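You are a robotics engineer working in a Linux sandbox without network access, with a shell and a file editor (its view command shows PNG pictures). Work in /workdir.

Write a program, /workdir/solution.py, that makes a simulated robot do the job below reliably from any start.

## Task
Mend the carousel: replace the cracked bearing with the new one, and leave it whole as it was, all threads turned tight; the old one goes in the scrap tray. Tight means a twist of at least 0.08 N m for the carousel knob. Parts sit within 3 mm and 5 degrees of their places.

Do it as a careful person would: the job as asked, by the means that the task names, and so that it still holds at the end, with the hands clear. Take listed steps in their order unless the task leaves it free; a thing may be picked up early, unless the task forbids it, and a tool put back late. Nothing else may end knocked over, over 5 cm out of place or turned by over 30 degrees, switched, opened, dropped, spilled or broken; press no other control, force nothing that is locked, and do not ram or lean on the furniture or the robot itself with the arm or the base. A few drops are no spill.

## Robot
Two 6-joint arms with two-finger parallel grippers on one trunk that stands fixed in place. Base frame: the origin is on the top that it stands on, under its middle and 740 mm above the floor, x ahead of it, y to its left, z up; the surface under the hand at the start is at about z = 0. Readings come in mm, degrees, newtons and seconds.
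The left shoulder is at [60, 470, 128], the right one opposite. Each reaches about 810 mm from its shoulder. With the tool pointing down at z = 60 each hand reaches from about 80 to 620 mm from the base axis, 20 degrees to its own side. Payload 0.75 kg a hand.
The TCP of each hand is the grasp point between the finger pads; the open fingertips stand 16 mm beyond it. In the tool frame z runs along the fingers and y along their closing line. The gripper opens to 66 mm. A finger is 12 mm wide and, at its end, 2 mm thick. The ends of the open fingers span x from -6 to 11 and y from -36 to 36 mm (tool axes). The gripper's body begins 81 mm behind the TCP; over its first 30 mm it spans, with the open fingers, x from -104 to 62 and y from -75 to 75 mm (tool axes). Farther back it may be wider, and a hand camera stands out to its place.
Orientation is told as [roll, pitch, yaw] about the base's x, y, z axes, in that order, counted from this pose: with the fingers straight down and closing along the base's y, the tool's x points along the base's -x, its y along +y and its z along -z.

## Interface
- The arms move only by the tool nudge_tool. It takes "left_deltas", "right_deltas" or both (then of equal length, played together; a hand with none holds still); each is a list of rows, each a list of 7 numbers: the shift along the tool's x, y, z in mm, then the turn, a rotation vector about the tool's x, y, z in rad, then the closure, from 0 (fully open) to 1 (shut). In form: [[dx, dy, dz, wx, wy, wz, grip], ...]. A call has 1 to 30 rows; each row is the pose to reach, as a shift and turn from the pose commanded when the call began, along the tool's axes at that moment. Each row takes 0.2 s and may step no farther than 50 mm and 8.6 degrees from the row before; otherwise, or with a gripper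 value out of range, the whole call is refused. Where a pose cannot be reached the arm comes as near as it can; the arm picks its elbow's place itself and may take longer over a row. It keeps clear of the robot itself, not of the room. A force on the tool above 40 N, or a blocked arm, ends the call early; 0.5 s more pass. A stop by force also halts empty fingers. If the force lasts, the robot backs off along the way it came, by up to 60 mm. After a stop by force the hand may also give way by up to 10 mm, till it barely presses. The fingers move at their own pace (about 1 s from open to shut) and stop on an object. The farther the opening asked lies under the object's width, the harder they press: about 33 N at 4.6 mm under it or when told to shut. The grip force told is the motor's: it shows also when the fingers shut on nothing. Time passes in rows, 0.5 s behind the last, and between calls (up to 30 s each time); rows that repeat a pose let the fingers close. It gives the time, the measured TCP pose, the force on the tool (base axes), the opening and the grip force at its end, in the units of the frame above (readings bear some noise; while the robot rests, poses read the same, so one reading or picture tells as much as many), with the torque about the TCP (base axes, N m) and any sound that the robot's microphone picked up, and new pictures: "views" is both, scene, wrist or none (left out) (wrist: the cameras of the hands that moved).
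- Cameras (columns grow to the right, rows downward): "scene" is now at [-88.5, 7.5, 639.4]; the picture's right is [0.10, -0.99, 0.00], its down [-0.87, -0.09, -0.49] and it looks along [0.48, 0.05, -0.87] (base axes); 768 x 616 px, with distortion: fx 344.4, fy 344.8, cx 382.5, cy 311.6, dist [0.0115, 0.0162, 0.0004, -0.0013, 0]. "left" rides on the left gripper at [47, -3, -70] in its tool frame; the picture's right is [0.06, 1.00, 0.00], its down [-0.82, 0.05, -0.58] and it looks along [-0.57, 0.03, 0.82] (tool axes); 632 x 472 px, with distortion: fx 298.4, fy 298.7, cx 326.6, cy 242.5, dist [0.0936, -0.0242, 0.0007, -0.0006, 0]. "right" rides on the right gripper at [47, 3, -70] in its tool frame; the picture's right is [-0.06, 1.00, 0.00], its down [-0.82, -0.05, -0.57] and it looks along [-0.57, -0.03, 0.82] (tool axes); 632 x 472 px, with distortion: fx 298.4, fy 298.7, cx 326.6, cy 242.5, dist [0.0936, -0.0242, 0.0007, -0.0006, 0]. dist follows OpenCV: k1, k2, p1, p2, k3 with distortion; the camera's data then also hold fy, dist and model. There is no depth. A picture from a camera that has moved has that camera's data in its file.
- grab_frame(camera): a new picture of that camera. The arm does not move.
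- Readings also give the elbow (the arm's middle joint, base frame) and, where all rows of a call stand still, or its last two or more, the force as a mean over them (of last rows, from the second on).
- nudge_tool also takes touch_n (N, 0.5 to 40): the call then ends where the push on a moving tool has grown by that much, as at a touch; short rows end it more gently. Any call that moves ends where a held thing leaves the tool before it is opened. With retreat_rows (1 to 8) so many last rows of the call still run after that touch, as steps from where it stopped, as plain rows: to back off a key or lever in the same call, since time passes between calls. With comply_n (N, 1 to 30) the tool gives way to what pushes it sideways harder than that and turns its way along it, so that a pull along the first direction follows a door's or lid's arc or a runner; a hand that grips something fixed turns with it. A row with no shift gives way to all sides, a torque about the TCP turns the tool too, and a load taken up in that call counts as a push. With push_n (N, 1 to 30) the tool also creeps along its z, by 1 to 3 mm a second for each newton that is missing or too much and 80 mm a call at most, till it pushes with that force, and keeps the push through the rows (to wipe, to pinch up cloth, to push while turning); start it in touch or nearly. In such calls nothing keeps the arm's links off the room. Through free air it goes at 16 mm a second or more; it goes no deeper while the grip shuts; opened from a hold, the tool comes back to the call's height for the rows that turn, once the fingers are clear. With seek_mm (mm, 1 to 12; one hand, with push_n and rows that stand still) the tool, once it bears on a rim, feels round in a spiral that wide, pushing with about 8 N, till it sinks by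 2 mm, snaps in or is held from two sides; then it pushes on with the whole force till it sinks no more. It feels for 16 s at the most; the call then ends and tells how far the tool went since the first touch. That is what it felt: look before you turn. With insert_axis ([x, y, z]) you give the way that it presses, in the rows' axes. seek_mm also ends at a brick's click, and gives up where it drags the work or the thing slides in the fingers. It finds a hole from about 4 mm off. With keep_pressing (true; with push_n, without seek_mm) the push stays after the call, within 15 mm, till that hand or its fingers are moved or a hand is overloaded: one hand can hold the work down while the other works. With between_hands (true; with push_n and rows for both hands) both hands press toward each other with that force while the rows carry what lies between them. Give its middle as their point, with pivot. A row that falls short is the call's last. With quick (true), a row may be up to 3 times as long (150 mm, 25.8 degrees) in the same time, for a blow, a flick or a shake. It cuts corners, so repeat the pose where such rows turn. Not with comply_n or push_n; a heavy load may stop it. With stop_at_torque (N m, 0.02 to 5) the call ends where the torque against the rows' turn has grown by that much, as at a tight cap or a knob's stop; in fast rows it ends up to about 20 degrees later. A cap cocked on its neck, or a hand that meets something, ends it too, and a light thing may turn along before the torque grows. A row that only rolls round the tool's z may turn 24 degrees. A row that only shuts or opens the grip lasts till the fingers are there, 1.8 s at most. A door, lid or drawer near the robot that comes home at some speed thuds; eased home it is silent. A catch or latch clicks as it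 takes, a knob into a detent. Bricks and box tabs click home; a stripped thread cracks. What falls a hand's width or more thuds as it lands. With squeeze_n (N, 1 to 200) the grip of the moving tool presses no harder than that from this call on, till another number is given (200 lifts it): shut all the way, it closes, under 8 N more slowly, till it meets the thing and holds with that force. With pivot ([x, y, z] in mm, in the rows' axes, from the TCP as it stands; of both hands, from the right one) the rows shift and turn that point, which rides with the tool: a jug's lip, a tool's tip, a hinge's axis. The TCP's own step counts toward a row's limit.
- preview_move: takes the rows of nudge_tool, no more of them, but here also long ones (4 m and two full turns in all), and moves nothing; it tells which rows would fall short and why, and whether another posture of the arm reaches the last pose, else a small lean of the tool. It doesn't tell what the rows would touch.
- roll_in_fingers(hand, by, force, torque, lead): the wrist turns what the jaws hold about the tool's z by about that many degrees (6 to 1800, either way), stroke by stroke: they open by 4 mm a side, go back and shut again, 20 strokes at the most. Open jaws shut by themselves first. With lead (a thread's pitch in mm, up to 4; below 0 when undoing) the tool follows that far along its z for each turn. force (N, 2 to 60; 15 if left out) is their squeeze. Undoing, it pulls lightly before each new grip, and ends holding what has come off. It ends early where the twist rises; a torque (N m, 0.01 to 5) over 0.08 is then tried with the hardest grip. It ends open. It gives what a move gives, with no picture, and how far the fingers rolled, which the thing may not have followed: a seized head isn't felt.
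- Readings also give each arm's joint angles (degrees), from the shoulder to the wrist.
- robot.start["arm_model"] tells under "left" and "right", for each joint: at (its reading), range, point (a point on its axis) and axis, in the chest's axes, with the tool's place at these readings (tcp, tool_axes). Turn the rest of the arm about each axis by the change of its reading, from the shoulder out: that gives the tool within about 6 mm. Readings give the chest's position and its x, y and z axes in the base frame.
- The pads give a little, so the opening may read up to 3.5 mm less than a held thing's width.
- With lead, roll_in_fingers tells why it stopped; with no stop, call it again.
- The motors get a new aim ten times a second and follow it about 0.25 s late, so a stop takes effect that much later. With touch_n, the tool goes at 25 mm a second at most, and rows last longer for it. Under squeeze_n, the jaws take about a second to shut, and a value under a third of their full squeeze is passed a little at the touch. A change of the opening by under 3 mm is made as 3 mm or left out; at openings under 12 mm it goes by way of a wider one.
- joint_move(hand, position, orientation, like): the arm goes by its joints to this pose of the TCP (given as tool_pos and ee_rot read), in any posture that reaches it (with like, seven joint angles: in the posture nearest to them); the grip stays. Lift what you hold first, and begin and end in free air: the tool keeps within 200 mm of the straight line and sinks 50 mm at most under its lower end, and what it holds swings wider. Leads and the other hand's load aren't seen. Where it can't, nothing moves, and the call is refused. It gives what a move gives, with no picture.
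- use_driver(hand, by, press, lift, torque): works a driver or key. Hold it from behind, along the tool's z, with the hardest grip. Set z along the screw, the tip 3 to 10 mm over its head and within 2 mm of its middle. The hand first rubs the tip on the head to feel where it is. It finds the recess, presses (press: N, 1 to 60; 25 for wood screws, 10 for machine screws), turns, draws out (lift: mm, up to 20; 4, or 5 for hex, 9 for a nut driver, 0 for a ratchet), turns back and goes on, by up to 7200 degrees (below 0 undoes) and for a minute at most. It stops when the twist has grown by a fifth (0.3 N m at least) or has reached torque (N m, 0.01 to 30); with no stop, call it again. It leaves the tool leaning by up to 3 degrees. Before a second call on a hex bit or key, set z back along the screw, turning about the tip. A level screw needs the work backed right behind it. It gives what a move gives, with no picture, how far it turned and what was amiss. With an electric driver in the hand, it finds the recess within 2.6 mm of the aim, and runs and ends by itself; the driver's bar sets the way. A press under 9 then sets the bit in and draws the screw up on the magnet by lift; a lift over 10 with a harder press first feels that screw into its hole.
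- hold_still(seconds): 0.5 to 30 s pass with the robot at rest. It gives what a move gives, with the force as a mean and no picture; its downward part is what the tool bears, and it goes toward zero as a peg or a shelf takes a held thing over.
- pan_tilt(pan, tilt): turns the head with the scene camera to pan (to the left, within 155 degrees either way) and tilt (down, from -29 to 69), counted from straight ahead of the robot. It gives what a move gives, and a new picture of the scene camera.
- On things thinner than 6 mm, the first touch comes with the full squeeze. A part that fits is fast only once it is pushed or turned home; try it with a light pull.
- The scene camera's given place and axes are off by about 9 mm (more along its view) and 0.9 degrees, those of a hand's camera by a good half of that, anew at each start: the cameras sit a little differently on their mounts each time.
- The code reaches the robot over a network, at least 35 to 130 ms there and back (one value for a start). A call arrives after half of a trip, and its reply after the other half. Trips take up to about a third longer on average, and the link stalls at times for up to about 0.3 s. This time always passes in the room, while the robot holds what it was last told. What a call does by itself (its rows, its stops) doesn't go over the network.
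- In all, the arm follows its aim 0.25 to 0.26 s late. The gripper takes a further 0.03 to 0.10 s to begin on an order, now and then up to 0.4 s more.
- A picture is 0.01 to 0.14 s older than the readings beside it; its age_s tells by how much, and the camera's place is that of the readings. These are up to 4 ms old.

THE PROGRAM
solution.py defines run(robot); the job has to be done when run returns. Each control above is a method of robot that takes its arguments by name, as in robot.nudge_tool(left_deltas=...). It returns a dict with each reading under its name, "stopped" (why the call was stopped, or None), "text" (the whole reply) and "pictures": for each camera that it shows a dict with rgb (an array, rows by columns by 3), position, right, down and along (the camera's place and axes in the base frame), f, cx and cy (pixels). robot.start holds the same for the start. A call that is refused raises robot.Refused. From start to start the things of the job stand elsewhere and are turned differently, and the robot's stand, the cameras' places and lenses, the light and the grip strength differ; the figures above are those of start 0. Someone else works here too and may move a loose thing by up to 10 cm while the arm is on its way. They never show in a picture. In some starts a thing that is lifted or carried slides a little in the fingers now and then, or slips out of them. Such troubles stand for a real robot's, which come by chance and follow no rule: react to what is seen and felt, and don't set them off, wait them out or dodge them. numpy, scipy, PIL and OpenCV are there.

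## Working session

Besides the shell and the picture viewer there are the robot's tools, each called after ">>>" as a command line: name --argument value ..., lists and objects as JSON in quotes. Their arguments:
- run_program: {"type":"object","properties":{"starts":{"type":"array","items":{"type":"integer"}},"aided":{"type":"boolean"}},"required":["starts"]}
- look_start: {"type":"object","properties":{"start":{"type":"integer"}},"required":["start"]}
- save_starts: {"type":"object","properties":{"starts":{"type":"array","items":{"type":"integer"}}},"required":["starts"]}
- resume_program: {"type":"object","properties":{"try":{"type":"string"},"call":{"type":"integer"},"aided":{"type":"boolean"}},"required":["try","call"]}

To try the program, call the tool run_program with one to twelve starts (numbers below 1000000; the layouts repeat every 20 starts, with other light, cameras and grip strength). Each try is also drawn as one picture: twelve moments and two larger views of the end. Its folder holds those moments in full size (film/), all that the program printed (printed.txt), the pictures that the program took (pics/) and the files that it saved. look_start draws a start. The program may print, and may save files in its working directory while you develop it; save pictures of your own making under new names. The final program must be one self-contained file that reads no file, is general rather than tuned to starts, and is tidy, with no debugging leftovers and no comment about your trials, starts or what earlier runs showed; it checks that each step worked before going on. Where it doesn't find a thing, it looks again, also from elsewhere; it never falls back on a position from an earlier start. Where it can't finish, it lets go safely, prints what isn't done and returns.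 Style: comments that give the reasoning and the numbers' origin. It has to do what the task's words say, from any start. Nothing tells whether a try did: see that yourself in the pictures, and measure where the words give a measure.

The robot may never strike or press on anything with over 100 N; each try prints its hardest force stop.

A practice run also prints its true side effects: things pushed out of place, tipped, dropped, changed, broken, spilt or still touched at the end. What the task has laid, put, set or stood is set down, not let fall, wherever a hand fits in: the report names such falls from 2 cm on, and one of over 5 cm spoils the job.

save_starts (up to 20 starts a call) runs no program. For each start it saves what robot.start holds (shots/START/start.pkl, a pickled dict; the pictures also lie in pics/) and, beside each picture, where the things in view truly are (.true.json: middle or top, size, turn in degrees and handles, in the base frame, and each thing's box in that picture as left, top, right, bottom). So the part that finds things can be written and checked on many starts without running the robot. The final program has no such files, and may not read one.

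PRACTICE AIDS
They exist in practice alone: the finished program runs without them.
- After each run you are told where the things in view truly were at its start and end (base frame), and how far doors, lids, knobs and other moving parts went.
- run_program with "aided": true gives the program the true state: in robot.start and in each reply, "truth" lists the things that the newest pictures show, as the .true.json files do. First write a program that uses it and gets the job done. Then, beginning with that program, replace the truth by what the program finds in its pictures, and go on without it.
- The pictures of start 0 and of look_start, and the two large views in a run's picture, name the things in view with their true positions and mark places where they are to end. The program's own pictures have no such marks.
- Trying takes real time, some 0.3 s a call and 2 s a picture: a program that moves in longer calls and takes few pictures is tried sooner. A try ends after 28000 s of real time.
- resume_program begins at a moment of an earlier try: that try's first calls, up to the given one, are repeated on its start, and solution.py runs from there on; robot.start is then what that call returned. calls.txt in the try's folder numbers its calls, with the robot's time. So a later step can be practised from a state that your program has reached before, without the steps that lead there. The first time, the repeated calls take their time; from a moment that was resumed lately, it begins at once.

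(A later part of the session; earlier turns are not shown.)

```bash
cd /workdir && wc -l final/*.py harness.py && cat final/d_arm.py
```

```text
   88 final/a_geometry.py
  151 final/b_shapes.py
  172 final/c_view.py
  314 final/d_arm.py
   50 final/e_table.py
  326 final/f_job.py
   95 harness.py
 1196 total


# ---------------------------------------------------------------- an arm

class Trouble(Exception):
    """A step did not work."""


TCP = Pose([0, 0, 0])
JOINTS = [0, 1, 3, 4, 5, 6]  # the readings list seven joints; the third is not fitted to these arms
FULL_OPENING = 66.0
FINGERTIP = np.array([3.9, 0, 15.6])
STIFFNESS = 1000 * np.array([43, 230, 240, 10, 100, 10])  # N mm per radian, from the joints' lag under a load
# The corners of a body that encloses one finger, from its inner face.
FINGER = np.array([(9.2, 0, 15.6), (-1.4, 0, 15.6), (23, 27, -48), (23, 27, -65), (-16, 0, -65), (-16, 27, -65)])


class Arm:
    """Moves an arm in true coordinates.

    The true joints differ from the read ones by offsets, which are learnt from the hand's camera. The read
    joints trail the command by their sag and, in the way that they last moved, by their friction (play);
    both are learnt from the readings and added to the command.
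    """

    def __init__(self, robot, hand):
        self.robot, self.hand = robot, hand
        model = robot.start["arm_model"][hand]
        chest = Pose(robot.start["chest position"], nearest_rotation(robot.start["chest axes"]).T)
        self.at, self.range = np.radians(model["at"])[JOINTS], np.radians(model["range"])[JOINTS]
        self.pivots = chest.out_of(np.array(model["point"])[JOINTS])
        self.axes = unit(np.array(model["axis"])[JOINTS]) @ chest.R.T
        self.home = chest @ Pose(model["tcp"], nearest_rotation(model["tool_axes"]).T)
        self.shoulder, self.roll_sense = self.pivots[1], np.sign(self.axes[5] @ self.home.axis)
        self.offsets = np.zeros(6)
        self.lag = np.radians([[0, -0.8, -0.65, 0, -0.2, 0], [0.3, 0.5, 0.45, 0.2, 0.15, 0.3]]).T  # sag, play
        self.lag_spread = np.array([np.diag(np.radians([sag, 0.1]) ** 2) for sag in (0.05, 0.3, 0.3, 0.05, 0.3, 0.05)])
        self.way, self.closure, self.command, self.aim = np.zeros(6), 0.0, None, None
        self.take(robot.start)
        self.told_mount = self.forward(self.read).inverse() @ View(robot.start["pictures"][hand]).camera
        self.mount = self.first_mount = self.told_mount

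    # Kinematics.

    def chain(self, joints):
        """The tool's pose at these joints, and each joint's axis and pivot."""
        frame, axes, pivots = TCP, [], []
        for axis, pivot, angle in zip(self.axes, self.pivots, joints - self.at):
            axes.append(frame.R @ axis)
            pivots.append(frame.out_of(pivot))
            R = turn(axis * angle)
            frame = frame @ Pose(pivot - R @ pivot, R)
        return frame @ self.home, np.array(axes), np.array(pivots)

    def forward(self, joints):
        return self.chain(joints)[0]

    def inverse(self, target, near, held=TCP, spin=False):
        """The joints that bring a frame held in the tool to the target; with spin, turned any way about its axis.

        The two rolling joints of the wrist stay as near as they can to where they are asked, which settles
        the spin and keeps them calm where they line up.
        """
        joints, stay = near.copy(), np.diag([0, 0, 0, 4, 0, 4])
        for _ in range(40):
            tool, axes, pivots = self.chain(joints)
            pose = tool @ held
            miss = pose.way_to_axis(target) if spin else pose.way_to(target)
            turning = axes - spin * np.outer(axes @ pose.axis, pose.axis)
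            J = np.vstack([np.cross(axes, pose.p - pivots).T, 200 * turning.T, stay])  # a radian counts as 200 mm
            step = np.linalg.solve(J.T @ J + np.eye(6), J.T @ np.r_[miss[:3], 200 * miss[3:], stay @ (near - joints)])
            joints += step / max(1, abs(step).max() / 0.3)
            if abs(step).max() < 1e-5:
                break
        return joints

    def bearing_of(self, point):
        return np.arctan2(*(point - self.shoulder)[1::-1])

    def facing(self, point, tilt, roll=0.0):
        """A tool pose in the arm's own plane: fingers down, then raised outward by tilt, the camera underneath."""
        return Pose(point, turn(self.bearing_of(point) * UP) @ turn(-np.radians(tilt) * Y) @ TOOL_DOWN
                    @ turn(np.radians(roll) * UP))

    def solve(self, target, held=TCP, spin=False, roll=0.0):
        """True joints for a pose, the elbow up; None if it is out of reach."""
        swing = self.at[0] + self.axes[0, 2] * (self.bearing_of(target.p) - self.bearing_of(self.pivots[4]))
        near = np.r_[swing, np.radians([0, 70, 0, 70, roll * self.roll_sense])]
        joints = self.inverse(target, near, held, spin)
        miss = (self.forward(joints) @ held).way_to_axis(target)
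        inside = abs(joints - self.offsets - self.range.mean(1)) < np.diff(self.range).ravel() / 2 - np.radians(3)
        return joints if norm(miss[:3]) < 0.3 and norm(miss[3:]) < 0.005 and inside.all() else None

    # Readings.

    @property
    def joints(self):
        return self.read + self.offsets

    @property
    def tool(self):
        return self.forward(self.joints)

    def take(self, reply):
        """Keeps a reply's readings. The tool's pose is told more finely than the joints, so it refines them."""
        told = Pose(reply[self.hand + "_tool_pos"],
                    Rotation.from_euler("xyz", reply[self.hand + "_ee_rot"], degrees=True).as_matrix() @ TOOL_DOWN)
        self.read = self.inverse(told, np.radians(reply[self.hand + "_joint angles"])[JOINTS])
        self.opening = reply[self.hand + "_gripper_width"]
        self.force = np.array(reply[self.hand + "_ft_force"])
        return reply

    # Motion.

    def anchor(self, joints):
        """Goes to these joints by an absolute command, so that the command is known from then on."""
        command = self.forward(joints - self.offsets + self.lag[:, 0])
        like = np.zeros(7)
        like[JOINTS] = np.degrees(joints - self.offsets)
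        angles = Rotation.from_matrix(command.R @ TOOL_DOWN).as_euler("xyz", degrees=True)
        self.take(self.robot.joint_move(hand=self.hand, position=command.p.tolist(), orientation=angles.tolist(),
                                        like=like.tolist()))
        self.command, self.aim = command, joints.copy()

    def send(self, rows, **options):
        rows = [[*map(float, row), self.closure] for row in rows]
        return self.take(self.robot.nudge_tool(**{self.hand + "_deltas": rows}, **options))

    def play(self, aims):
        """Commands these read joints, one after the other."""
        for first in range(0, len(aims), 30):
            poses = [self.forward(aim) for aim in aims[first:first + 30]]
            stopped = self.send([TCP.way_to(self.command.inverse() @ pose) for pose in poses])["stopped"]
            self.command = poses[-1]
            if stopped:
                self.command = self.forward(self.read + self.lag[:, 0])
                raise Trouble(f"the {self.hand} arm was stopped: {stopped}")

    def go(self, end, step=35.0, free=True):
        """Moves to these true joints: straight in height and reach, on an arc about the shoulder."""
        if end is None:
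            raise Trouble(f"a pose is out of the {self.hand} arm's reach")
        start, rest = self.joints if free else self.aim, np.array([0, 1, 1, 1, 1, 1])
        whole = self.forward(start).way_to(self.forward(end))
        turning = np.degrees(max(norm(whole[3:]), abs(end - start)[[0, 3, 5]].max()))
        count = int(np.ceil(1.6 * max(norm(whole[:3]) / step, turning / 6, 0.1)))
        a, b = self.forward(start * rest).p, self.forward(end * rest).p
        path = [start]
        for t in np.sin(np.arange(1, count + 1) / count * np.pi / 2) ** 2:  # easing in and out
            joints = start + t * (end - start)
            path.append(joints - joints * rest + self.inverse(Pose(a + t * (b - a), self.forward(joints * rest).R), joints * rest))
        self.follow(path, free)

    def follow(self, path, free):
        """Commands a path of true joints with sag and play added; in free air, learns from where it ends."""
        aims, mark = [], path[0]
        for joints in path[1:]:
            moving = abs(joints - mark) > np.radians(0.05)
            self.way = np.where(moving, np.sign(joints - mark), self.way)
            mark = np.where(moving, joints, mark)
            aims.append(joints - self.offsets + self.lag[:, 0] + self.lag[:, 1] * self.way)
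        self.aim = path[-1].copy()
        self.play(aims + aims[-1:])
        travel = np.ptp(path, axis=0)
        self.lag_spread[[1, 2, 4], 0, 0] += (0.015 * travel[1:3].sum()) ** 2  # the sag changes with the posture
        self.lag_spread[:, 0, 0] += np.radians(0.02) ** 2
        telling = free & (travel > np.radians(0.7))
        telling[[3, 5]] &= abs(self.read[4]) > np.radians(25)  # lined up, the rolling joints stand in for each other
        for j in np.flatnonzero(telling):
            h, spread = np.array([1, self.way[j]]), self.lag_spread[j]
            gain = spread @ h / (h @ spread @ h + np.radians(0.12) ** 2)  # a joint lands within 0.12 degrees
            self.lag[j] += gain * np.clip(aims[-1][j] - self.read[j] - h @ self.lag[j], -0.015, 0.015)
            spread -= np.outer(gain, h @ spread)

    def settle(self, end, held=TCP, within=0.6):
        """Goes to these joints precisely. The joints stick in small steps, so each further try takes a run-up."""
        self.go(end)
        for attempt in range(6):
            miss = (self.tool @ held).way_to_axis(self.forward(end) @ held)
            if norm(miss[:3] * [1, 1, 0.4]) < within * (1 + 0.15 * attempt) and norm(miss[3:]) < np.radians(0.8):
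                break
            back = self.inverse(self.forward(end) + 9 * UP, end) - end
            back[0] = np.radians(0.9) * (-self.way[0] or 1)
            self.follow([self.joints] + [end + back * t for t in (1, 1, 0.65, 0.35, 0.15, 0.05, 0)], True)

    def lower(self, ground, held, heights):
        """Lowers a held thing through these heights over a pose until something holds it up. Returns the height
        at which it was held up, or None.

        The force reading is too rough for that; but a hand that is held up stays behind its command, and
        3 mm (some 4 N) is more than sticking joints explain.
        """
        for height in heights:
            self.go(self.inverse(ground.raised(height), self.aim, held, spin=True), step=8, free=False)
            reached = ground.into((self.tool @ held).p)[2]
            if reached > height + 3:
                return reached
        return None

    def exert(self, joints, force):
        """Pushes with this force while held at these joints. A command straight into the work would also
        push sideways, about as hard; so each joint is wound up by just its share of the force."""
        tool, axes, pivots = self.chain(joints)
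        self.go(joints + np.cross(axes, tool.out_of(FINGERTIP) - pivots) @ force / STIFFNESS, step=10, free=False)

    def relax(self):
        """Commands the place where the hand is, so that it neither presses nor creeps."""
        start, end = self.inverse(self.command, self.read), self.read + self.lag[:, 0]
        count = int(norm(self.command.p - self.forward(end).p) / 15) + 1
        self.aim, self.way = self.joints, np.zeros(6)
        self.play(list(np.linspace(start, end, count + 1)[1:]))

    def roll_to(self, roll, pace=22, **options):
        """Turns the last joint alone, by pace degrees a row. Returns whether the call was stopped before its end."""
        degrees = roll - np.degrees(self.aim[5]) * self.roll_sense
        count = int(abs(degrees) / pace) + 1
        for rows in np.array_split(np.arange(count), (count + 29) // 30):
            angles = np.radians(degrees) / count * np.arange(1, len(rows) + 1)
            before = self.tool
            stopped = self.send([[0, 0, 0, 0, 0, angle] for angle in angles], **options)["stopped"]
            angle = angles[-1]
            if stopped:
                angle += TCP.way_to((before @ Pose([0, 0, 0], turn(angle * UP))).inverse() @ self.tool)[5]
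            self.command = self.command @ Pose([0, 0, 0], turn(angle * UP))
            self.aim[5] += angle * self.roll_sense
            if stopped:
                return True
        return False

    def open_to(self, opening, **options):
        self.closure = float(np.clip(1 - opening / FULL_OPENING, 0, 1))
        self.send([np.zeros(6)], **options)

    # The hand's camera.

    def look(self):
        view = View(self.send([np.zeros(6)], views="wrist")["pictures"][self.hand])
        view.camera = self.tool @ self.mount
        for side in (-1, 1):
            view.block(self.tool.out_of((FINGER + Y * self.opening / 2) * [1, side, 1]), 3)
        return view

    def find_fingertips(self):
        """The camera sits some mm off its told place: the fingertips in its picture tell where."""
        view = View(self.robot.grab_frame(camera=self.hand)["pictures"][self.hand])
        view.camera = self.told_mount
        fit = Fit(view, [(fingertips(FULL_OPENING), 0)], TCP, spread_of(5, 0.5))
        self.first_mount = self.mount = fit.pose.inverse() @ self.told_mount
        return fit.quality > 0.85

    # What Calibration needs: how far the joints and the camera's shift and turn are likely to be off.
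    likely_errors = np.r_[np.radians([0.6, 0.5, 0.6, 2.5, 2, 3]), 0.3, 0.3, 0.3, np.radians([0.5, 0.5, 0.5])]

    def mount_with(self, errors):
        return Pose(FINGERTIP).moved(errors[6:]) @ Pose(-FINGERTIP) @ self.first_mount

    def camera_with(self, errors, read):
        return self.forward(read + errors[:6]) @ self.mount_with(errors)

    def adopt(self, errors):
        self.offsets, self.mount = errors[:6], self.mount_with(errors)


class Head:
    """The scene camera."""

    likely_errors = np.r_[6, 6, 8, np.radians([0.6, 0.6, 0.6])]

    def __init__(self, robot):
        self.robot, self.errors, self.read = robot, np.zeros(6), None

    def look(self, pan=0, tilt=62):
        view = View(self.robot.pan_tilt(pan=pan, tilt=tilt)["pictures"]["scene"])
        self.read = view.camera
        view.camera = self.camera_with(self.errors, self.read)
        return view

    def camera_with(self, errors, read):
        return read @ TCP.moved(errors)

    def adopt(self, errors):
        self.errors = errors


class Calibration:
    """The carousel stands upright on the table and shows much outline: sightings of it, while it is still
    untouched, tell the errors of both arms and of the head, and bring all three into one frame."""

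    def __init__(self, eyes, guess):
        self.eyes, self.guess, self.sightings = eyes, level(guess.p), []

    def add(self, eye, view, fit):
        """Returns the carousel's pose as all sightings so far give it."""
        both = np.kron(np.eye(2), view.camera.R)
        spread = np.linalg.inv(fit.weight + np.linalg.inv(spread_of(50, 20))) + spread_of(0.4, 0.15)
        root = np.linalg.cholesky(np.linalg.inv(both.T @ spread @ both)).T
        self.sightings.append((self.eyes.index(eye), eye.read, view.camera.inverse() @ fit.pose, root))
        scales = [e.likely_errors for e in self.eyes] + [np.array([50, 50])]

        def unpack(x):
            *errors, shift = np.split(x * np.concatenate(scales), np.cumsum([len(s) for s in scales[:-1]]))
            return errors, Pose(self.guess + np.r_[shift, 0])

        def misses(x):
            errors, carousel = unpack(x)
            return np.concatenate([x] + [
                root @ seen.way_to_axis(self.eyes[i].camera_with(errors[i], read).inverse() @ carousel)
                for i, read, seen, root in self.sightings])

        self.result = least_squares(misses, np.zeros(sum(map(len, scales))))
        errors, carousel = unpack(self.result.x)
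        for e, found in zip(self.eyes, errors):
            e.adopt(found)
        return carousel
```

```bash
cd /workdir && cat final/f_job.py
```

```text
# ---------------------------------------------------------------- the job

SPINDLE_TOP = BASE.height
PITCH = 1.0  # of the knob's M6 thread
STROKE = 150  # the wrist rolls 170 degrees or more to either side
TRAVEL_HEIGHT = 215.0  # of the TCP: fingertips and load then pass over the whole carousel, which is 175 high
# The lowest corners of fingers, camera and gripper body, in the tool's frame.
HAND = np.array([(x, side * y, z) for side in (-1, 1) for x, y, z in
                 [(9, 36, 16), (16, 48, -16), (23, 60, -48), (64, 21, -58), (77, 21, -77), (62, 75, -81), (-30, 75, -81)]])


class Job:
    def __init__(self, robot):
        self.robot, self.head, self.arms = robot, Head(robot), [Arm(robot, "left"), Arm(robot, "right")]
        self.old = Part("cracked bearing", BEARING, (0, 0, 0), seat=32, grip=10.5, width=34.3, tilt=45, squeeze=35)
        self.new = Part("new bearing", BEARING, (-0.17, 0.34, 0.7), seat=32, grip=10.5, width=34.3, tilt=45, squeeze=35)
        self.knob = Part("carousel knob", KNOB, (0, 0, 0), seat=149, grip=11, width=25.7, tilt=0)
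        self.above = [Part("ring dish", DISH, (0.49, 0.5, -0.6), seat=48, grip=21, width=24.7, tilt=25),
                      Part("spacer sleeve", SPACER, (0, 0, 0), seat=78, grip=22, width=16, tilt=25),
                      Part("earring disc", DISC, (0, 0, 0), seat=112, grip=16, width=25.5, tilt=25),
                      Part("walnut collar", COLLAR, (0, 0, 0), seat=136, grip=9.5, width=27, tilt=25), self.knob]
        self.carousel = Carousel([self.old] + self.above, self.above[0].colour)
        self.tray = Thing("scrap tray", TRAY, (-0.28, 0.53, -1.05))
        self.things = [self.carousel, self.tray, self.old, self.new] + self.above
        self.clearance, self.spots = None, {}

    def standing(self, but=None):
        return [thing for thing in self.things if thing.pose is not None and thing is not but]

    # Getting about.

    def resting(self, arm):
        """Beside the table's middle, out of the other arm's way and of the scene camera's sight."""
        return arm.solve(arm.facing(arm.shoulder * [1, 1, 0] + [230, 0, 300], 0))

    def rest(self, *arms):
        for arm in arms:
            if norm(arm.tool.p - arm.forward(self.resting(arm)).p) > 30:
                self.travel(arm, self.resting(arm))

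    def arms_for(self, thing):
        """Both arms, the one that is nearer to this thing first."""
        return sorted(self.arms, key=lambda arm: norm(level(thing.pose.p - arm.shoulder)))

    def travel(self, arm, end):
        """Straight up, across above everything, and straight down."""
        if end is None:
            raise Trouble(f"a place is out of the {arm.hand} arm's reach")
        for joints in (arm.joints, end):
            pose = arm.forward(joints)
            if pose.p[2] < TRAVEL_HEIGHT - 10:
                arm.go(arm.inverse(pose + (TRAVEL_HEIGHT - pose.p[2]) * UP, joints))
        arm.go(end)

    def stance(self, arm, place, held, thing):
        """Joints that hold a part upright at this place, from the side where the hand has room."""
        def room(joints):
            points = np.vstack([arm.forward(joints).out_of(HAND - back * UP) for back in (0, 45)])
            return min([12] + [np.maximum(np.linalg.norm(level(points - other.pose.p), axis=1) - other.shape.radius,
                                          points[:, 2] - other.shape.height).min() for other in self.standing(but=thing)])

        options = [(arm.solve(Pose(place, turn((arm.bearing_of(place) + np.radians(aside)) * UP)), held), abs(aside))
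                   for aside in (0, -20, 20, -40, 40, -60, 60)]
        options = [(room(joints) - 0.03 * aside, joints) for joints, aside in options if joints is not None]
        if not options:
            raise Trouble(f"the {thing.name} is out of the {arm.hand} arm's reach")
        return max(options, key=lambda option: option[0])[1]

    # Looking.

    def sight(self, arm, thing, spread, others=()):
        """Finds a thing that stands near its last place anew, with the hand's camera. Returns the remaining spread."""
        guess = Pose(thing.pose.p, turn_onto(thing.pose.axis, UP) @ thing.pose.R)
        fit = Fit(arm.look(), thing.stack(), guess, spread, others)
        if fit.quality < 0.5:
            raise Trouble(f"the {thing.name} is not where it was")
        thing.pose = fit.pose
        return fit

    def overview(self, arm, thing):
        """Looks at a thing from above everything, before the hand goes down to it."""
        place, out = level(thing.pose.p) + TRAVEL_HEIGHT * UP, heading(arm.bearing_of(thing.pose.p))
        options = (arm.solve(arm.facing(place - back * out, tilt)) for back, tilt in ((70, 10), (100, 20), (130, 28), (30, 0)))
        self.travel(arm, next((joints for joints in options if joints is not None), None))
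        self.sight(arm, thing, spread_of([8, 8, 1.5], [0.5, 0.5, 6]))

    def check_hold(self, arm, part, held):
        """The part's pose in the tool as the hand's camera shows it now."""
        view = arm.look()
        if abs(arm.opening - part.width) > 3:
            raise Trouble(f"the {part.name} is not between the fingers")
        fit = Fit(view, part.stack(), arm.tool @ held, spread_of([0.7, 0.5, 0.7], [0.5, 1, 0.5], arm.tool.R))
        slid = best_fit(view, part.stack(), arm.tool @ held, spread_of([4, 0.5, 4], [1, 5, 1], arm.tool.R))
        if slid.quality > fit.quality + 0.1:
            fit = slid
        if fit.quality < 0.35:
            raise Trouble(f"the {part.name} does not sit in the fingers as it should")
        return arm.tool.inverse() @ fit.pose

    def prepare(self):
        for arm in self.arms:
            arm.anchor(self.resting(arm))
            arm.open_to(FULL_OPENING)
            if not arm.find_fingertips():
                print(f"the {arm.hand} camera does not show the fingertips well")
        view = self.head.look()
        fit = Survey(view).find(self.carousel, 60)
        if fit is None:
            raise Trouble("the carousel was not found")
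        calibration = Calibration(self.arms + [self.head], fit.pose)
        self.carousel.pose = calibration.add(self.head, view, Fit(view, self.carousel.stack(), fit.pose, spread_of(20, 2)))
        main, other = self.arms_for(self.carousel)
        for arm in (other, main):
            spread = spread_of(15, 3)
            looks = [(110, 270, 20, 0), (90, 195, 45, 0), (100, 230, 30, 35), (100, 230, 30, -35)]
            for back, z, tilt, roll in looks + [(0, 240, 0, -100), (0, 240, 0, 100)] * (arm is main):
                place = self.carousel.pose.p + z * UP - back * heading(arm.bearing_of(self.carousel.pose.p))
                arm.go(arm.solve(arm.facing(place, tilt, roll), roll=roll))
                view = arm.look()
                fit = best_fit(view, self.carousel.stack(), self.carousel.pose, spread)
                if fit.quality > 0.55:
                    self.carousel.pose, spread = calibration.add(arm, view, fit), spread_of(6, 1.5)
            self.rest(arm)
        survey = Survey(self.head.look())
        for thing in (self.tray, self.new):
            fit = survey.find(thing)
            if fit is None:
                raise Trouble(f"the {thing.name} was not found")
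            thing.pose = fit.pose
        self.clearance = survey.clearance()
        for part in sorted(self.above, key=lambda part: -part.shape.radius):
            self.spots[part] = self.free_spot(main, part)

    def free_spot(self, arm, part):
        """A place for a part that leaves room for it and the hand, there and on the way from the carousel."""
        spots, centre, shoulder = GRID[::2, ::2].reshape(-1, 3), level(self.carousel.pose.p), level(arm.shoulder)
        reach, bearing = np.linalg.norm(spots - shoulder, axis=1), np.arctan2(*(spots - shoulder).T[1::-1])
        margins = [np.full(len(spots), 25.0), reach - 230, 500 - reach]
        for t in np.linspace(1, 0.3, 8):
            r, a = t * reach + (1 - t) * norm(centre - shoulder), t * bearing + (1 - t) * arm.bearing_of(centre)
            passed = shoulder + r[:, None] * np.c_[np.cos(a), np.sin(a), 0 * a]
            room = map_coordinates(self.clearance, (passed - GRID[0, 0])[:, :2].T / CELL, order=1)
            away = np.linalg.norm(passed - centre, axis=1) > 180  # nearer, the carousel itself is what the map shows
            margins.append(room - 70 if t == 1 else np.where(away, room - 45, 25))
        for back in (0, 65, 130):  # the hand's body lies toward the shoulder
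            margins.append(np.linalg.norm(spots - back * unit(spots - shoulder) - centre, axis=1) - 150)
        taken = [(thing, thing.pose.p) for thing in self.standing(but=part)] + list(self.spots.items())
        for thing, place in taken:
            if thing is not part:
                margins.append(np.linalg.norm(level(spots - place), axis=1) - thing.shape.radius - max(part.shape.radius, 25) - 25)
        return spots[np.argmax(np.min(margins, 0) - 0.02 * np.linalg.norm(spots - centre, axis=1))]

    # Taking and putting.

    def reach_round(self, arm, part):
        """Brings the open fingers round a part, on the table or on the spindle. Returns the part's pose."""
        whole, seat = (self.carousel, part.seat) if part in self.carousel.parts else (part, 0)
        arm.open_to(FULL_OPENING)
        self.overview(arm, whole)
        stance = self.stance(arm, whole.pose.raised(seat).p, part.held, whole)
        spread = spread_of([4, 4, 1.5], 0.5)
        for back, move in ((45, lambda joints: self.travel(arm, joints)), (15, arm.go)):
            move(arm.inverse(whole.pose.raised(seat), stance, part.held + back * UP, spin=True))
            spread = self.sight(arm, whole, spread).spread + spread_of(1, 0.4)
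        arm.settle(arm.inverse(whole.pose.raised(seat), stance, part.held, spin=True), part.held, within=0.8)
        return whole.pose.raised(seat)

    def grip(self, arm, part, pose):
        """Shuts the fingers, which bring the part into their middle plane. Returns its pose in the tool."""
        arm.open_to(0, squeeze_n=part.squeeze)
        if abs(arm.opening - part.width) > 2.5:
            raise Trouble(f"the fingers did not shut on the {part.name}")
        seen = arm.tool.inverse() @ pose
        return Pose(seen.p * [1, 0, 1], turn_onto(part.held.axis, unit(seen.axis * [1, 0, 1])) @ part.held.R)

    def let_go(self, arm):
        arm.relax()
        arm.open_to(FULL_OPENING)
        arm.go(arm.inverse(arm.tool.raised(-45), arm.joints))

    def lift(self, arm, pose, held, height):
        arm.go(arm.inverse(pose.raised(height), arm.aim, held, spin=True), step=12, free=False)

    def pick_up(self, arm, part):
        pose = self.reach_round(arm, part)
        held = self.grip(arm, part, pose)
        part.pose = None
        self.lift(arm, arm.tool @ held, held, 20)
        return self.check_hold(arm, part, held)

    def pull_off(self, arm, part):
        pose = self.reach_round(arm, part)
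        held = self.unscrew(arm) if part is self.knob else self.grip(arm, part, pose)
        if part is self.old:
            self.break_loose(arm)
        self.lift(arm, self.carousel.pose, held, SPINDLE_TOP + 15)
        self.carousel.parts.remove(part)
        return self.check_hold(arm, part, held)

    def touch_down(self, arm, ground, held, complaint):
        arm.settle(arm.inverse(ground.raised(5), arm.aim, held, spin=True), held, within=2)
        if arm.lower(ground, held, np.arange(2, -12, -2)) is None:
            raise Trouble(complaint)

    def hold_down(self, arm):
        """Presses the base onto the table with the open fingertips, near its middle, where it cannot tip.
        Leaning this far back, the hand leaves room for the other one."""
        tips = Pose([9.2, 0, 15.6], TOOL_DOWN @ turn(np.radians(50) * Y))
        self.overview(arm, self.carousel)
        top = self.carousel.pose.raised(25) + -35 * heading(arm.bearing_of(self.carousel.pose.p))
        self.travel(arm, arm.solve(top.raised(15), tips, spin=True))
        self.touch_down(arm, top, tips, "the fingers did not meet the base")
        arm.exert(arm.joints, -25 * UP)

    def break_loose(self, arm):
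        """Pulls harder and harder until the held part gives, then no more."""
        joints, z = arm.joints, arm.tool.p[2]
        for force in range(4, 35, 2):
            arm.exert(joints, force * UP)
            if arm.tool.p[2] - z > 5:
                return arm.relax()
        arm.relax()
        raise Trouble("the cracked bearing does not come loose")

    def set_down(self, arm, part, held, place):
        stance = self.stance(arm, place, part.held, part)
        self.travel(arm, arm.inverse(Pose(place).raised(20), stance, held, spin=True))
        held = self.check_hold(arm, part, held)
        self.touch_down(arm, Pose(place), held, f"the {part.name} did not meet the table")
        part.pose = Pose(level((arm.tool @ held).p))
        self.let_go(arm)
        self.sight(arm, part, spread_of([4, 4, 1.5], 0.5))

    def scrap(self, arm, held):
        """Lays the old bearing in the tray, with the fingers nearer upright so that the hand clears the rim."""
        part = self.old
        self.overview(arm, self.tray)
        upright = Pose(held.p, TOOL_DOWN @ turn(np.radians(25) * Y))
        floor = Pose(level(self.tray.pose.p) + (4 + 6) * UP)
        self.travel(arm, arm.solve(floor.raised(45), upright, spin=True))
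        self.check_hold(arm, part, held)
        self.touch_down(arm, floor, upright, f"the {part.name} did not meet the tray's floor")
        arm.relax()
        arm.open_to(part.width + 9)
        arm.go(arm.inverse(arm.tool + 50 * UP, arm.joints))
        arm.open_to(FULL_OPENING)
        part.pose = floor.raised(-6)
        self.sight(arm, part, spread_of([6, 6, 1.5], 0.5))

    # The knob's thread.

    def comes_off(self, arm):
        """Pulls lightly on the held knob, with less than the carousel weighs. A knob that stays is not left pulled."""
        joints, z = arm.joints, arm.tool.p[2]
        for force, rise in ((3, 1.5), (6, 4)):
            arm.exert(joints, force * UP)
            if arm.tool.p[2] - z < rise:
                arm.relax()
                return False
        arm.relax()
        return True

    def regrip(self, arm, roll):
        """Takes the knob anew at this roll, centred by the camera: off centre, a stroke would walk the base about."""
        arm.open_to(50)
        arm.roll_to(roll)
        self.sight(arm, self.carousel, spread_of([3, 3, 1.5], 0.5))
        pose = self.carousel.pose.raised(self.knob.seat)
        arm.settle(arm.inverse(pose, arm.aim, self.knob.held, spin=True), self.knob.held, within=0.7)
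        held = self.grip(arm, self.knob, pose)
        arm.relax()
        return held

    def unscrew(self, arm):
        """Returns the knob's pose in the tool once it is off its thread."""
        for _ in range(14):
            held = self.regrip(arm, STROKE)
            arm.roll_to(-STROKE)
            self.knob.seat = min(self.knob.seat + PITCH * STROKE / 180, SPINDLE_TOP - 2)
            if self.comes_off(arm):
                return held
        raise Trouble("the knob does not come off")

    # Putting together.

    def find_spindle(self, arm, part):
        """Looks at the spindle from where the hand will hold the part over it: a held dish or disc would hide it."""
        self.overview(arm, self.carousel)
        self.travel(arm, arm.solve(self.carousel.pose.raised(SPINDLE_TOP + 15), part.held, spin=True))
        self.sight(arm, self.carousel, spread_of([1.5, 1.5, 1], 0.4))

    def slide_on(self, arm, part, held):
        self.travel(arm, arm.solve(self.carousel.pose.raised(SPINDLE_TOP + 15), held, spin=True))
        held = self.check_hold(arm, part, held)
        heights = np.r_[np.arange(SPINDLE_TOP, 140, -2.5), np.arange(138, part.seat + 4, -6), part.seat + np.arange(2, -9, -2)]
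        arm.settle(arm.inverse(self.carousel.pose.raised(SPINDLE_TOP + 4), arm.aim, held, spin=True), held, within=0.5)
        foot = arm.lower(self.carousel.pose, held, heights)
        if foot is None or foot > part.seat + 3:
            raise Trouble(f"stuck at {foot}")
        if part is self.new:
            arm.exert(arm.joints, -26 * UP)
        self.let_go(arm)
        self.carousel.parts.append(part)
        self.sight(arm, self.carousel, spread_of([3, 3, 1.5], 0.5))

    def mend(self):
        while self.old in self.carousel.parts[:-1]:
            part = self.carousel.parts[-1]
            arm, other = self.arms_for(self.carousel)
            self.rest(other)
            self.set_down(arm, part, self.pull_off(arm, part), self.spots[part])
        if self.old in self.carousel.parts:
            arm, other = self.arms_for(self.tray)
            self.rest(arm)
            self.hold_down(other)
            held = self.pull_off(arm, self.old)
            self.let_go(other)
            self.rest(other)
            self.scrap(arm, held)
        for part in ([self.new] + self.above)[len(self.carousel.parts):-1]:
            arm, other = self.arms_for(part)
            self.rest(other)
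            self.find_spindle(arm, part)
            self.slide_on(arm, part, self.pick_up(arm, part))
```

```bash
cd /workdir && cat harness.py build.sh exp/e9.py
```

```text
# ======== dev harness ========
import sys as _sys, pickle as _pickle, traceback as _tb, os as _os
_sys.path.insert(0,'/workdir')
import dev as _dev
_log=open('dev.txt','w'); _R=[None]; _fits=[]
def P(*a):
    print(_R[0].n if _R[0] else 0,*a,file=_log); _log.flush()
class Rec:
    def __init__(s,robot,run=None,upto=0,replay=True):
        s.r=robot; s.old=_dev.load(f'/workdir/runs/{run}/log.pkl')[:upto+1] if run else [('start',{},robot.start)]
        s.log=s.old[:1] if replay else list(s.old); s.start=s.old[0][2]; s.last=s.log[-1][2]; s.Refused=robot.Refused; s.T={}; _R[0]=s
        for s.n,l in enumerate(s.log): s.note(l[2])
    def note(s,o):
        for t in o.get('truth',[]) or []:
            t['n']=s.n; s.T[t['name']]=t
    def __getattr__(s,n):
        f=getattr(s.r,n)
        def g(**k):
            o=s.old[s.n+1][2] if s.n+1<len(s.old) else f(**k); s.log.append((n,k,o)); s.n+=1; s.note(o)
            if 'left_tool_pos' in o: s.last=o
            if o.get('stopped'): P('   [stop]',o['stopped'])
            for ln in o.get('text','').split('\n'):
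                if 'sound' in ln.lower() or 'heard' in ln.lower(): P('   [snd]',ln)
            return o
        return g
    def true(s,nm):
        return [(t['centre'],t['yaw'],t['tilt'],t['n']) for k,t in s.T.items() if nm in k and 'centre' in t]
    def save(s,name='log.pkl'):
        out=[]
        for n,k,o in s.log:
            o=dict(o)
            if 'pictures' in o:
                o['pictures']={c:dict(p,rgb=cv2.imencode('.png',p['rgb'][:,:,::-1])[1]) for c,p in o['pictures'].items()}
            out.append((n,k,o))
        _pickle.dump(out,open(name,'wb'))
def _wrap(cls,name,after=None,before=None):
    if not hasattr(cls,name): return
    f=getattr(cls,name)
    def g(self,*a,**k):
        b=before(self,*a,**k) if before else None
        r=f(self,*a,**k)
        if after: after(self,r,b,*a,**k)
        return r
    setattr(cls,name,g)
def _lean(ax): return np.degrees(ax[:2])
def _fit_done(f,r,b,view,stack,pose,spread,others=()):
    f.guess=pose; _fits.append(f); del _fits[:-12]
_wrap(Fit,'__init__',_fit_done)
def _keep(f,tag):
    _os.makedirs('fits',exist_ok=True)
    cv2.imwrite(f'fits/{_R[0].n:04d}_{tag}.jpg',_dev.label(_dev.overlay(f.view,[f],2,flip=f.view.rgb.shape[1]<700),f'{_R[0].n} {tag} q={f.quality:.2f}'),[1,85])
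def _tr(nm): return _R[0].true('base' if nm=='carousel' else nm)
_sight=Job.sight
def sight(self,arm,thing,*a,**k):
    try: return _sight(self,arm,thing,*a,**k)
    finally:
        f=_fits[-1]; P('  sight',arm.hand[0],thing.name,f'q={f.quality:.2f}',f.pose.p,'d',f.pose.p-f.guess.p,'lean',_lean(f.pose.axis),'sd',np.sqrt(np.diag(f.spread)[:3]),_tr(thing.name)); _keep(f,thing.name.split()[-1])
Job.sight=sight
_hold=Job.check_hold
def check_hold(self,arm,part,held):
    del _fits[:]; r=None
    try:
        r=_hold(self,arm,part,held); return r
    finally:
        P('  hold',part.name,'w',arm.opening,'q',np.round([f.quality for f in _fits],2),'in',held.p-part.held.p,[(arm.tool.inverse()@f.pose).p-held.p for f in _fits[:2]],[round(float(np.degrees(held.way_to_axis(arm.tool.inverse()@f.pose)[4])),1) for f in _fits[:2]],'at',(arm.tool@held).p,_tr(part.name))
        if _fits: _keep(max(_fits,key=lambda f:f.quality),'hold')
Job.check_hold=check_hold
def _settled(a,r,n,end,held=TCP,within=0): 
    m=(a.tool@held).way_to_axis(a.forward(end)@held); P('  settle',_R[0].n-n,m[:3],np.degrees(m[3:]),'q',np.round(np.degrees(a.read)))
_wrap(Arm,'settle',_settled,lambda *a,**k:_R[0].n)
_wrap(Arm,'lower',lambda a,r,b,target,held,*x,**k:P('  lower',r,'rel',target.into((a.tool@held).p),'at',(a.tool@held).p,'aim',(a.forward(a.aim)@held).p,'F',a.force))
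_wrap(Arm,'roll_to',lambda a,r,b,d,*x,**k:P('  roll',round(d),r,'w',a.opening,a.tool.p,'T',_R[0].last[a.hand+'_ft_torque'],'F',a.force))
_wrap(Job,'comes_off',lambda j,r,z,a,*x:P('  comes_off',r,round(a.tool.p[2]-z,1)),lambda j,a,*x:a.tool.p[2])
_wrap(Job,'lift',lambda j,r,b,a,pose,held,h:P('  lift',(a.tool@held).p-pose.raised(h).p,'F',a.force))
_wrap(Calibration,'add',lambda c,r,b,eye,view,fit:(P('  cal',getattr(eye,'hand','head'),f'q={fit.quality:.2f}',r.p,'cost',round(c.result.cost,1),np.degrees(eye.offsets) if hasattr(eye,'offsets') else eye.errors,_tr('carousel')),_keep(fit,'cal')))
class _Pk(_pickle.Pickler):
    def persistent_id(s,o): return 'robot' if isinstance(o,Rec) else next((k for k in ('BASE','BEARING','DISH','SPACER','DISC','COLLAR','KNOB','TRAY') if o is globals()[k]),None)
    def reducer_override(s,o):
        if type(o) in (Job,Arm,Head,Pose,Thing,Part,Carousel): return _dev.make,(type(o).__name__,),o.__dict__
        return NotImplemented
class _Up(_pickle.Unpickler):
    def persistent_load(s,k): return _R[0] if k=='robot' else globals()[k]
def snap(j):
    _os.makedirs('snap',exist_ok=True); _Pk(open(f'snap/{_R[0].n}.pkl','wb')).dump(j)
def resume(robot,run,n):
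    r=Rec(robot,run,n,False); _dev.G=globals(); return r,_Up(open(f'/workdir/runs/{run}/snap/{n}.pkl','rb')).load()
_wrap(Job,'arms_for',None,lambda j,*a,**k:snap(j))
_wrap(Arm,'go',lambda a,r,b,end,step=0,free=True:None if free else P('      go',a.forward(a.aim).p,'lag',a.tool.p-a.forward(a.aim).p,'F',a.force))
def brief(a):
    o=_R[0].last; h=a.hand; return f"tool {a.tool.p} aim {a.forward(a.aim).p} r {o[h+'_ee_rot']} F {o[h+'_ft_force']} T {o[h+'_ft_torque']} w {a.opening}"
for _n in ('pull_off','pick_up','set_down','scrap','slide_on','screw_on','recover'):
    _wrap(Job,_n,None,lambda j,*a,_n=_n,**k:P('==',_n,*[x.name for x in a if isinstance(x,Thing)],f"t={_R[0].last['t']:.0f}"))
_wrap(Job,'free_spot',lambda j,r,b,arm,part:P('  spot',part.name,r))
#!/bin/bash
# build.sh [extra files...] : final modules (+ harness and extras for development)
cd /workdir; if [ $# -gt 0 ]; then cat final/*.py harness.py "$@" > solution.py; else cat final/*.py > solution.py; fi; python -c "import ast;ast.parse(open('solution.py').read())"
def run(robot):
    r=Rec(robot)
    try:
        j=Job(r); j.prepare(); P([(t.name,t.pose.p,r.true(t.name)) for t in j.standing()]); j.mend(); snap(j); j.rest(*j.arms); j.head.look()
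    except Exception:
        P(_tb.format_exc()[-600:])
    finally:
        r.save()
```

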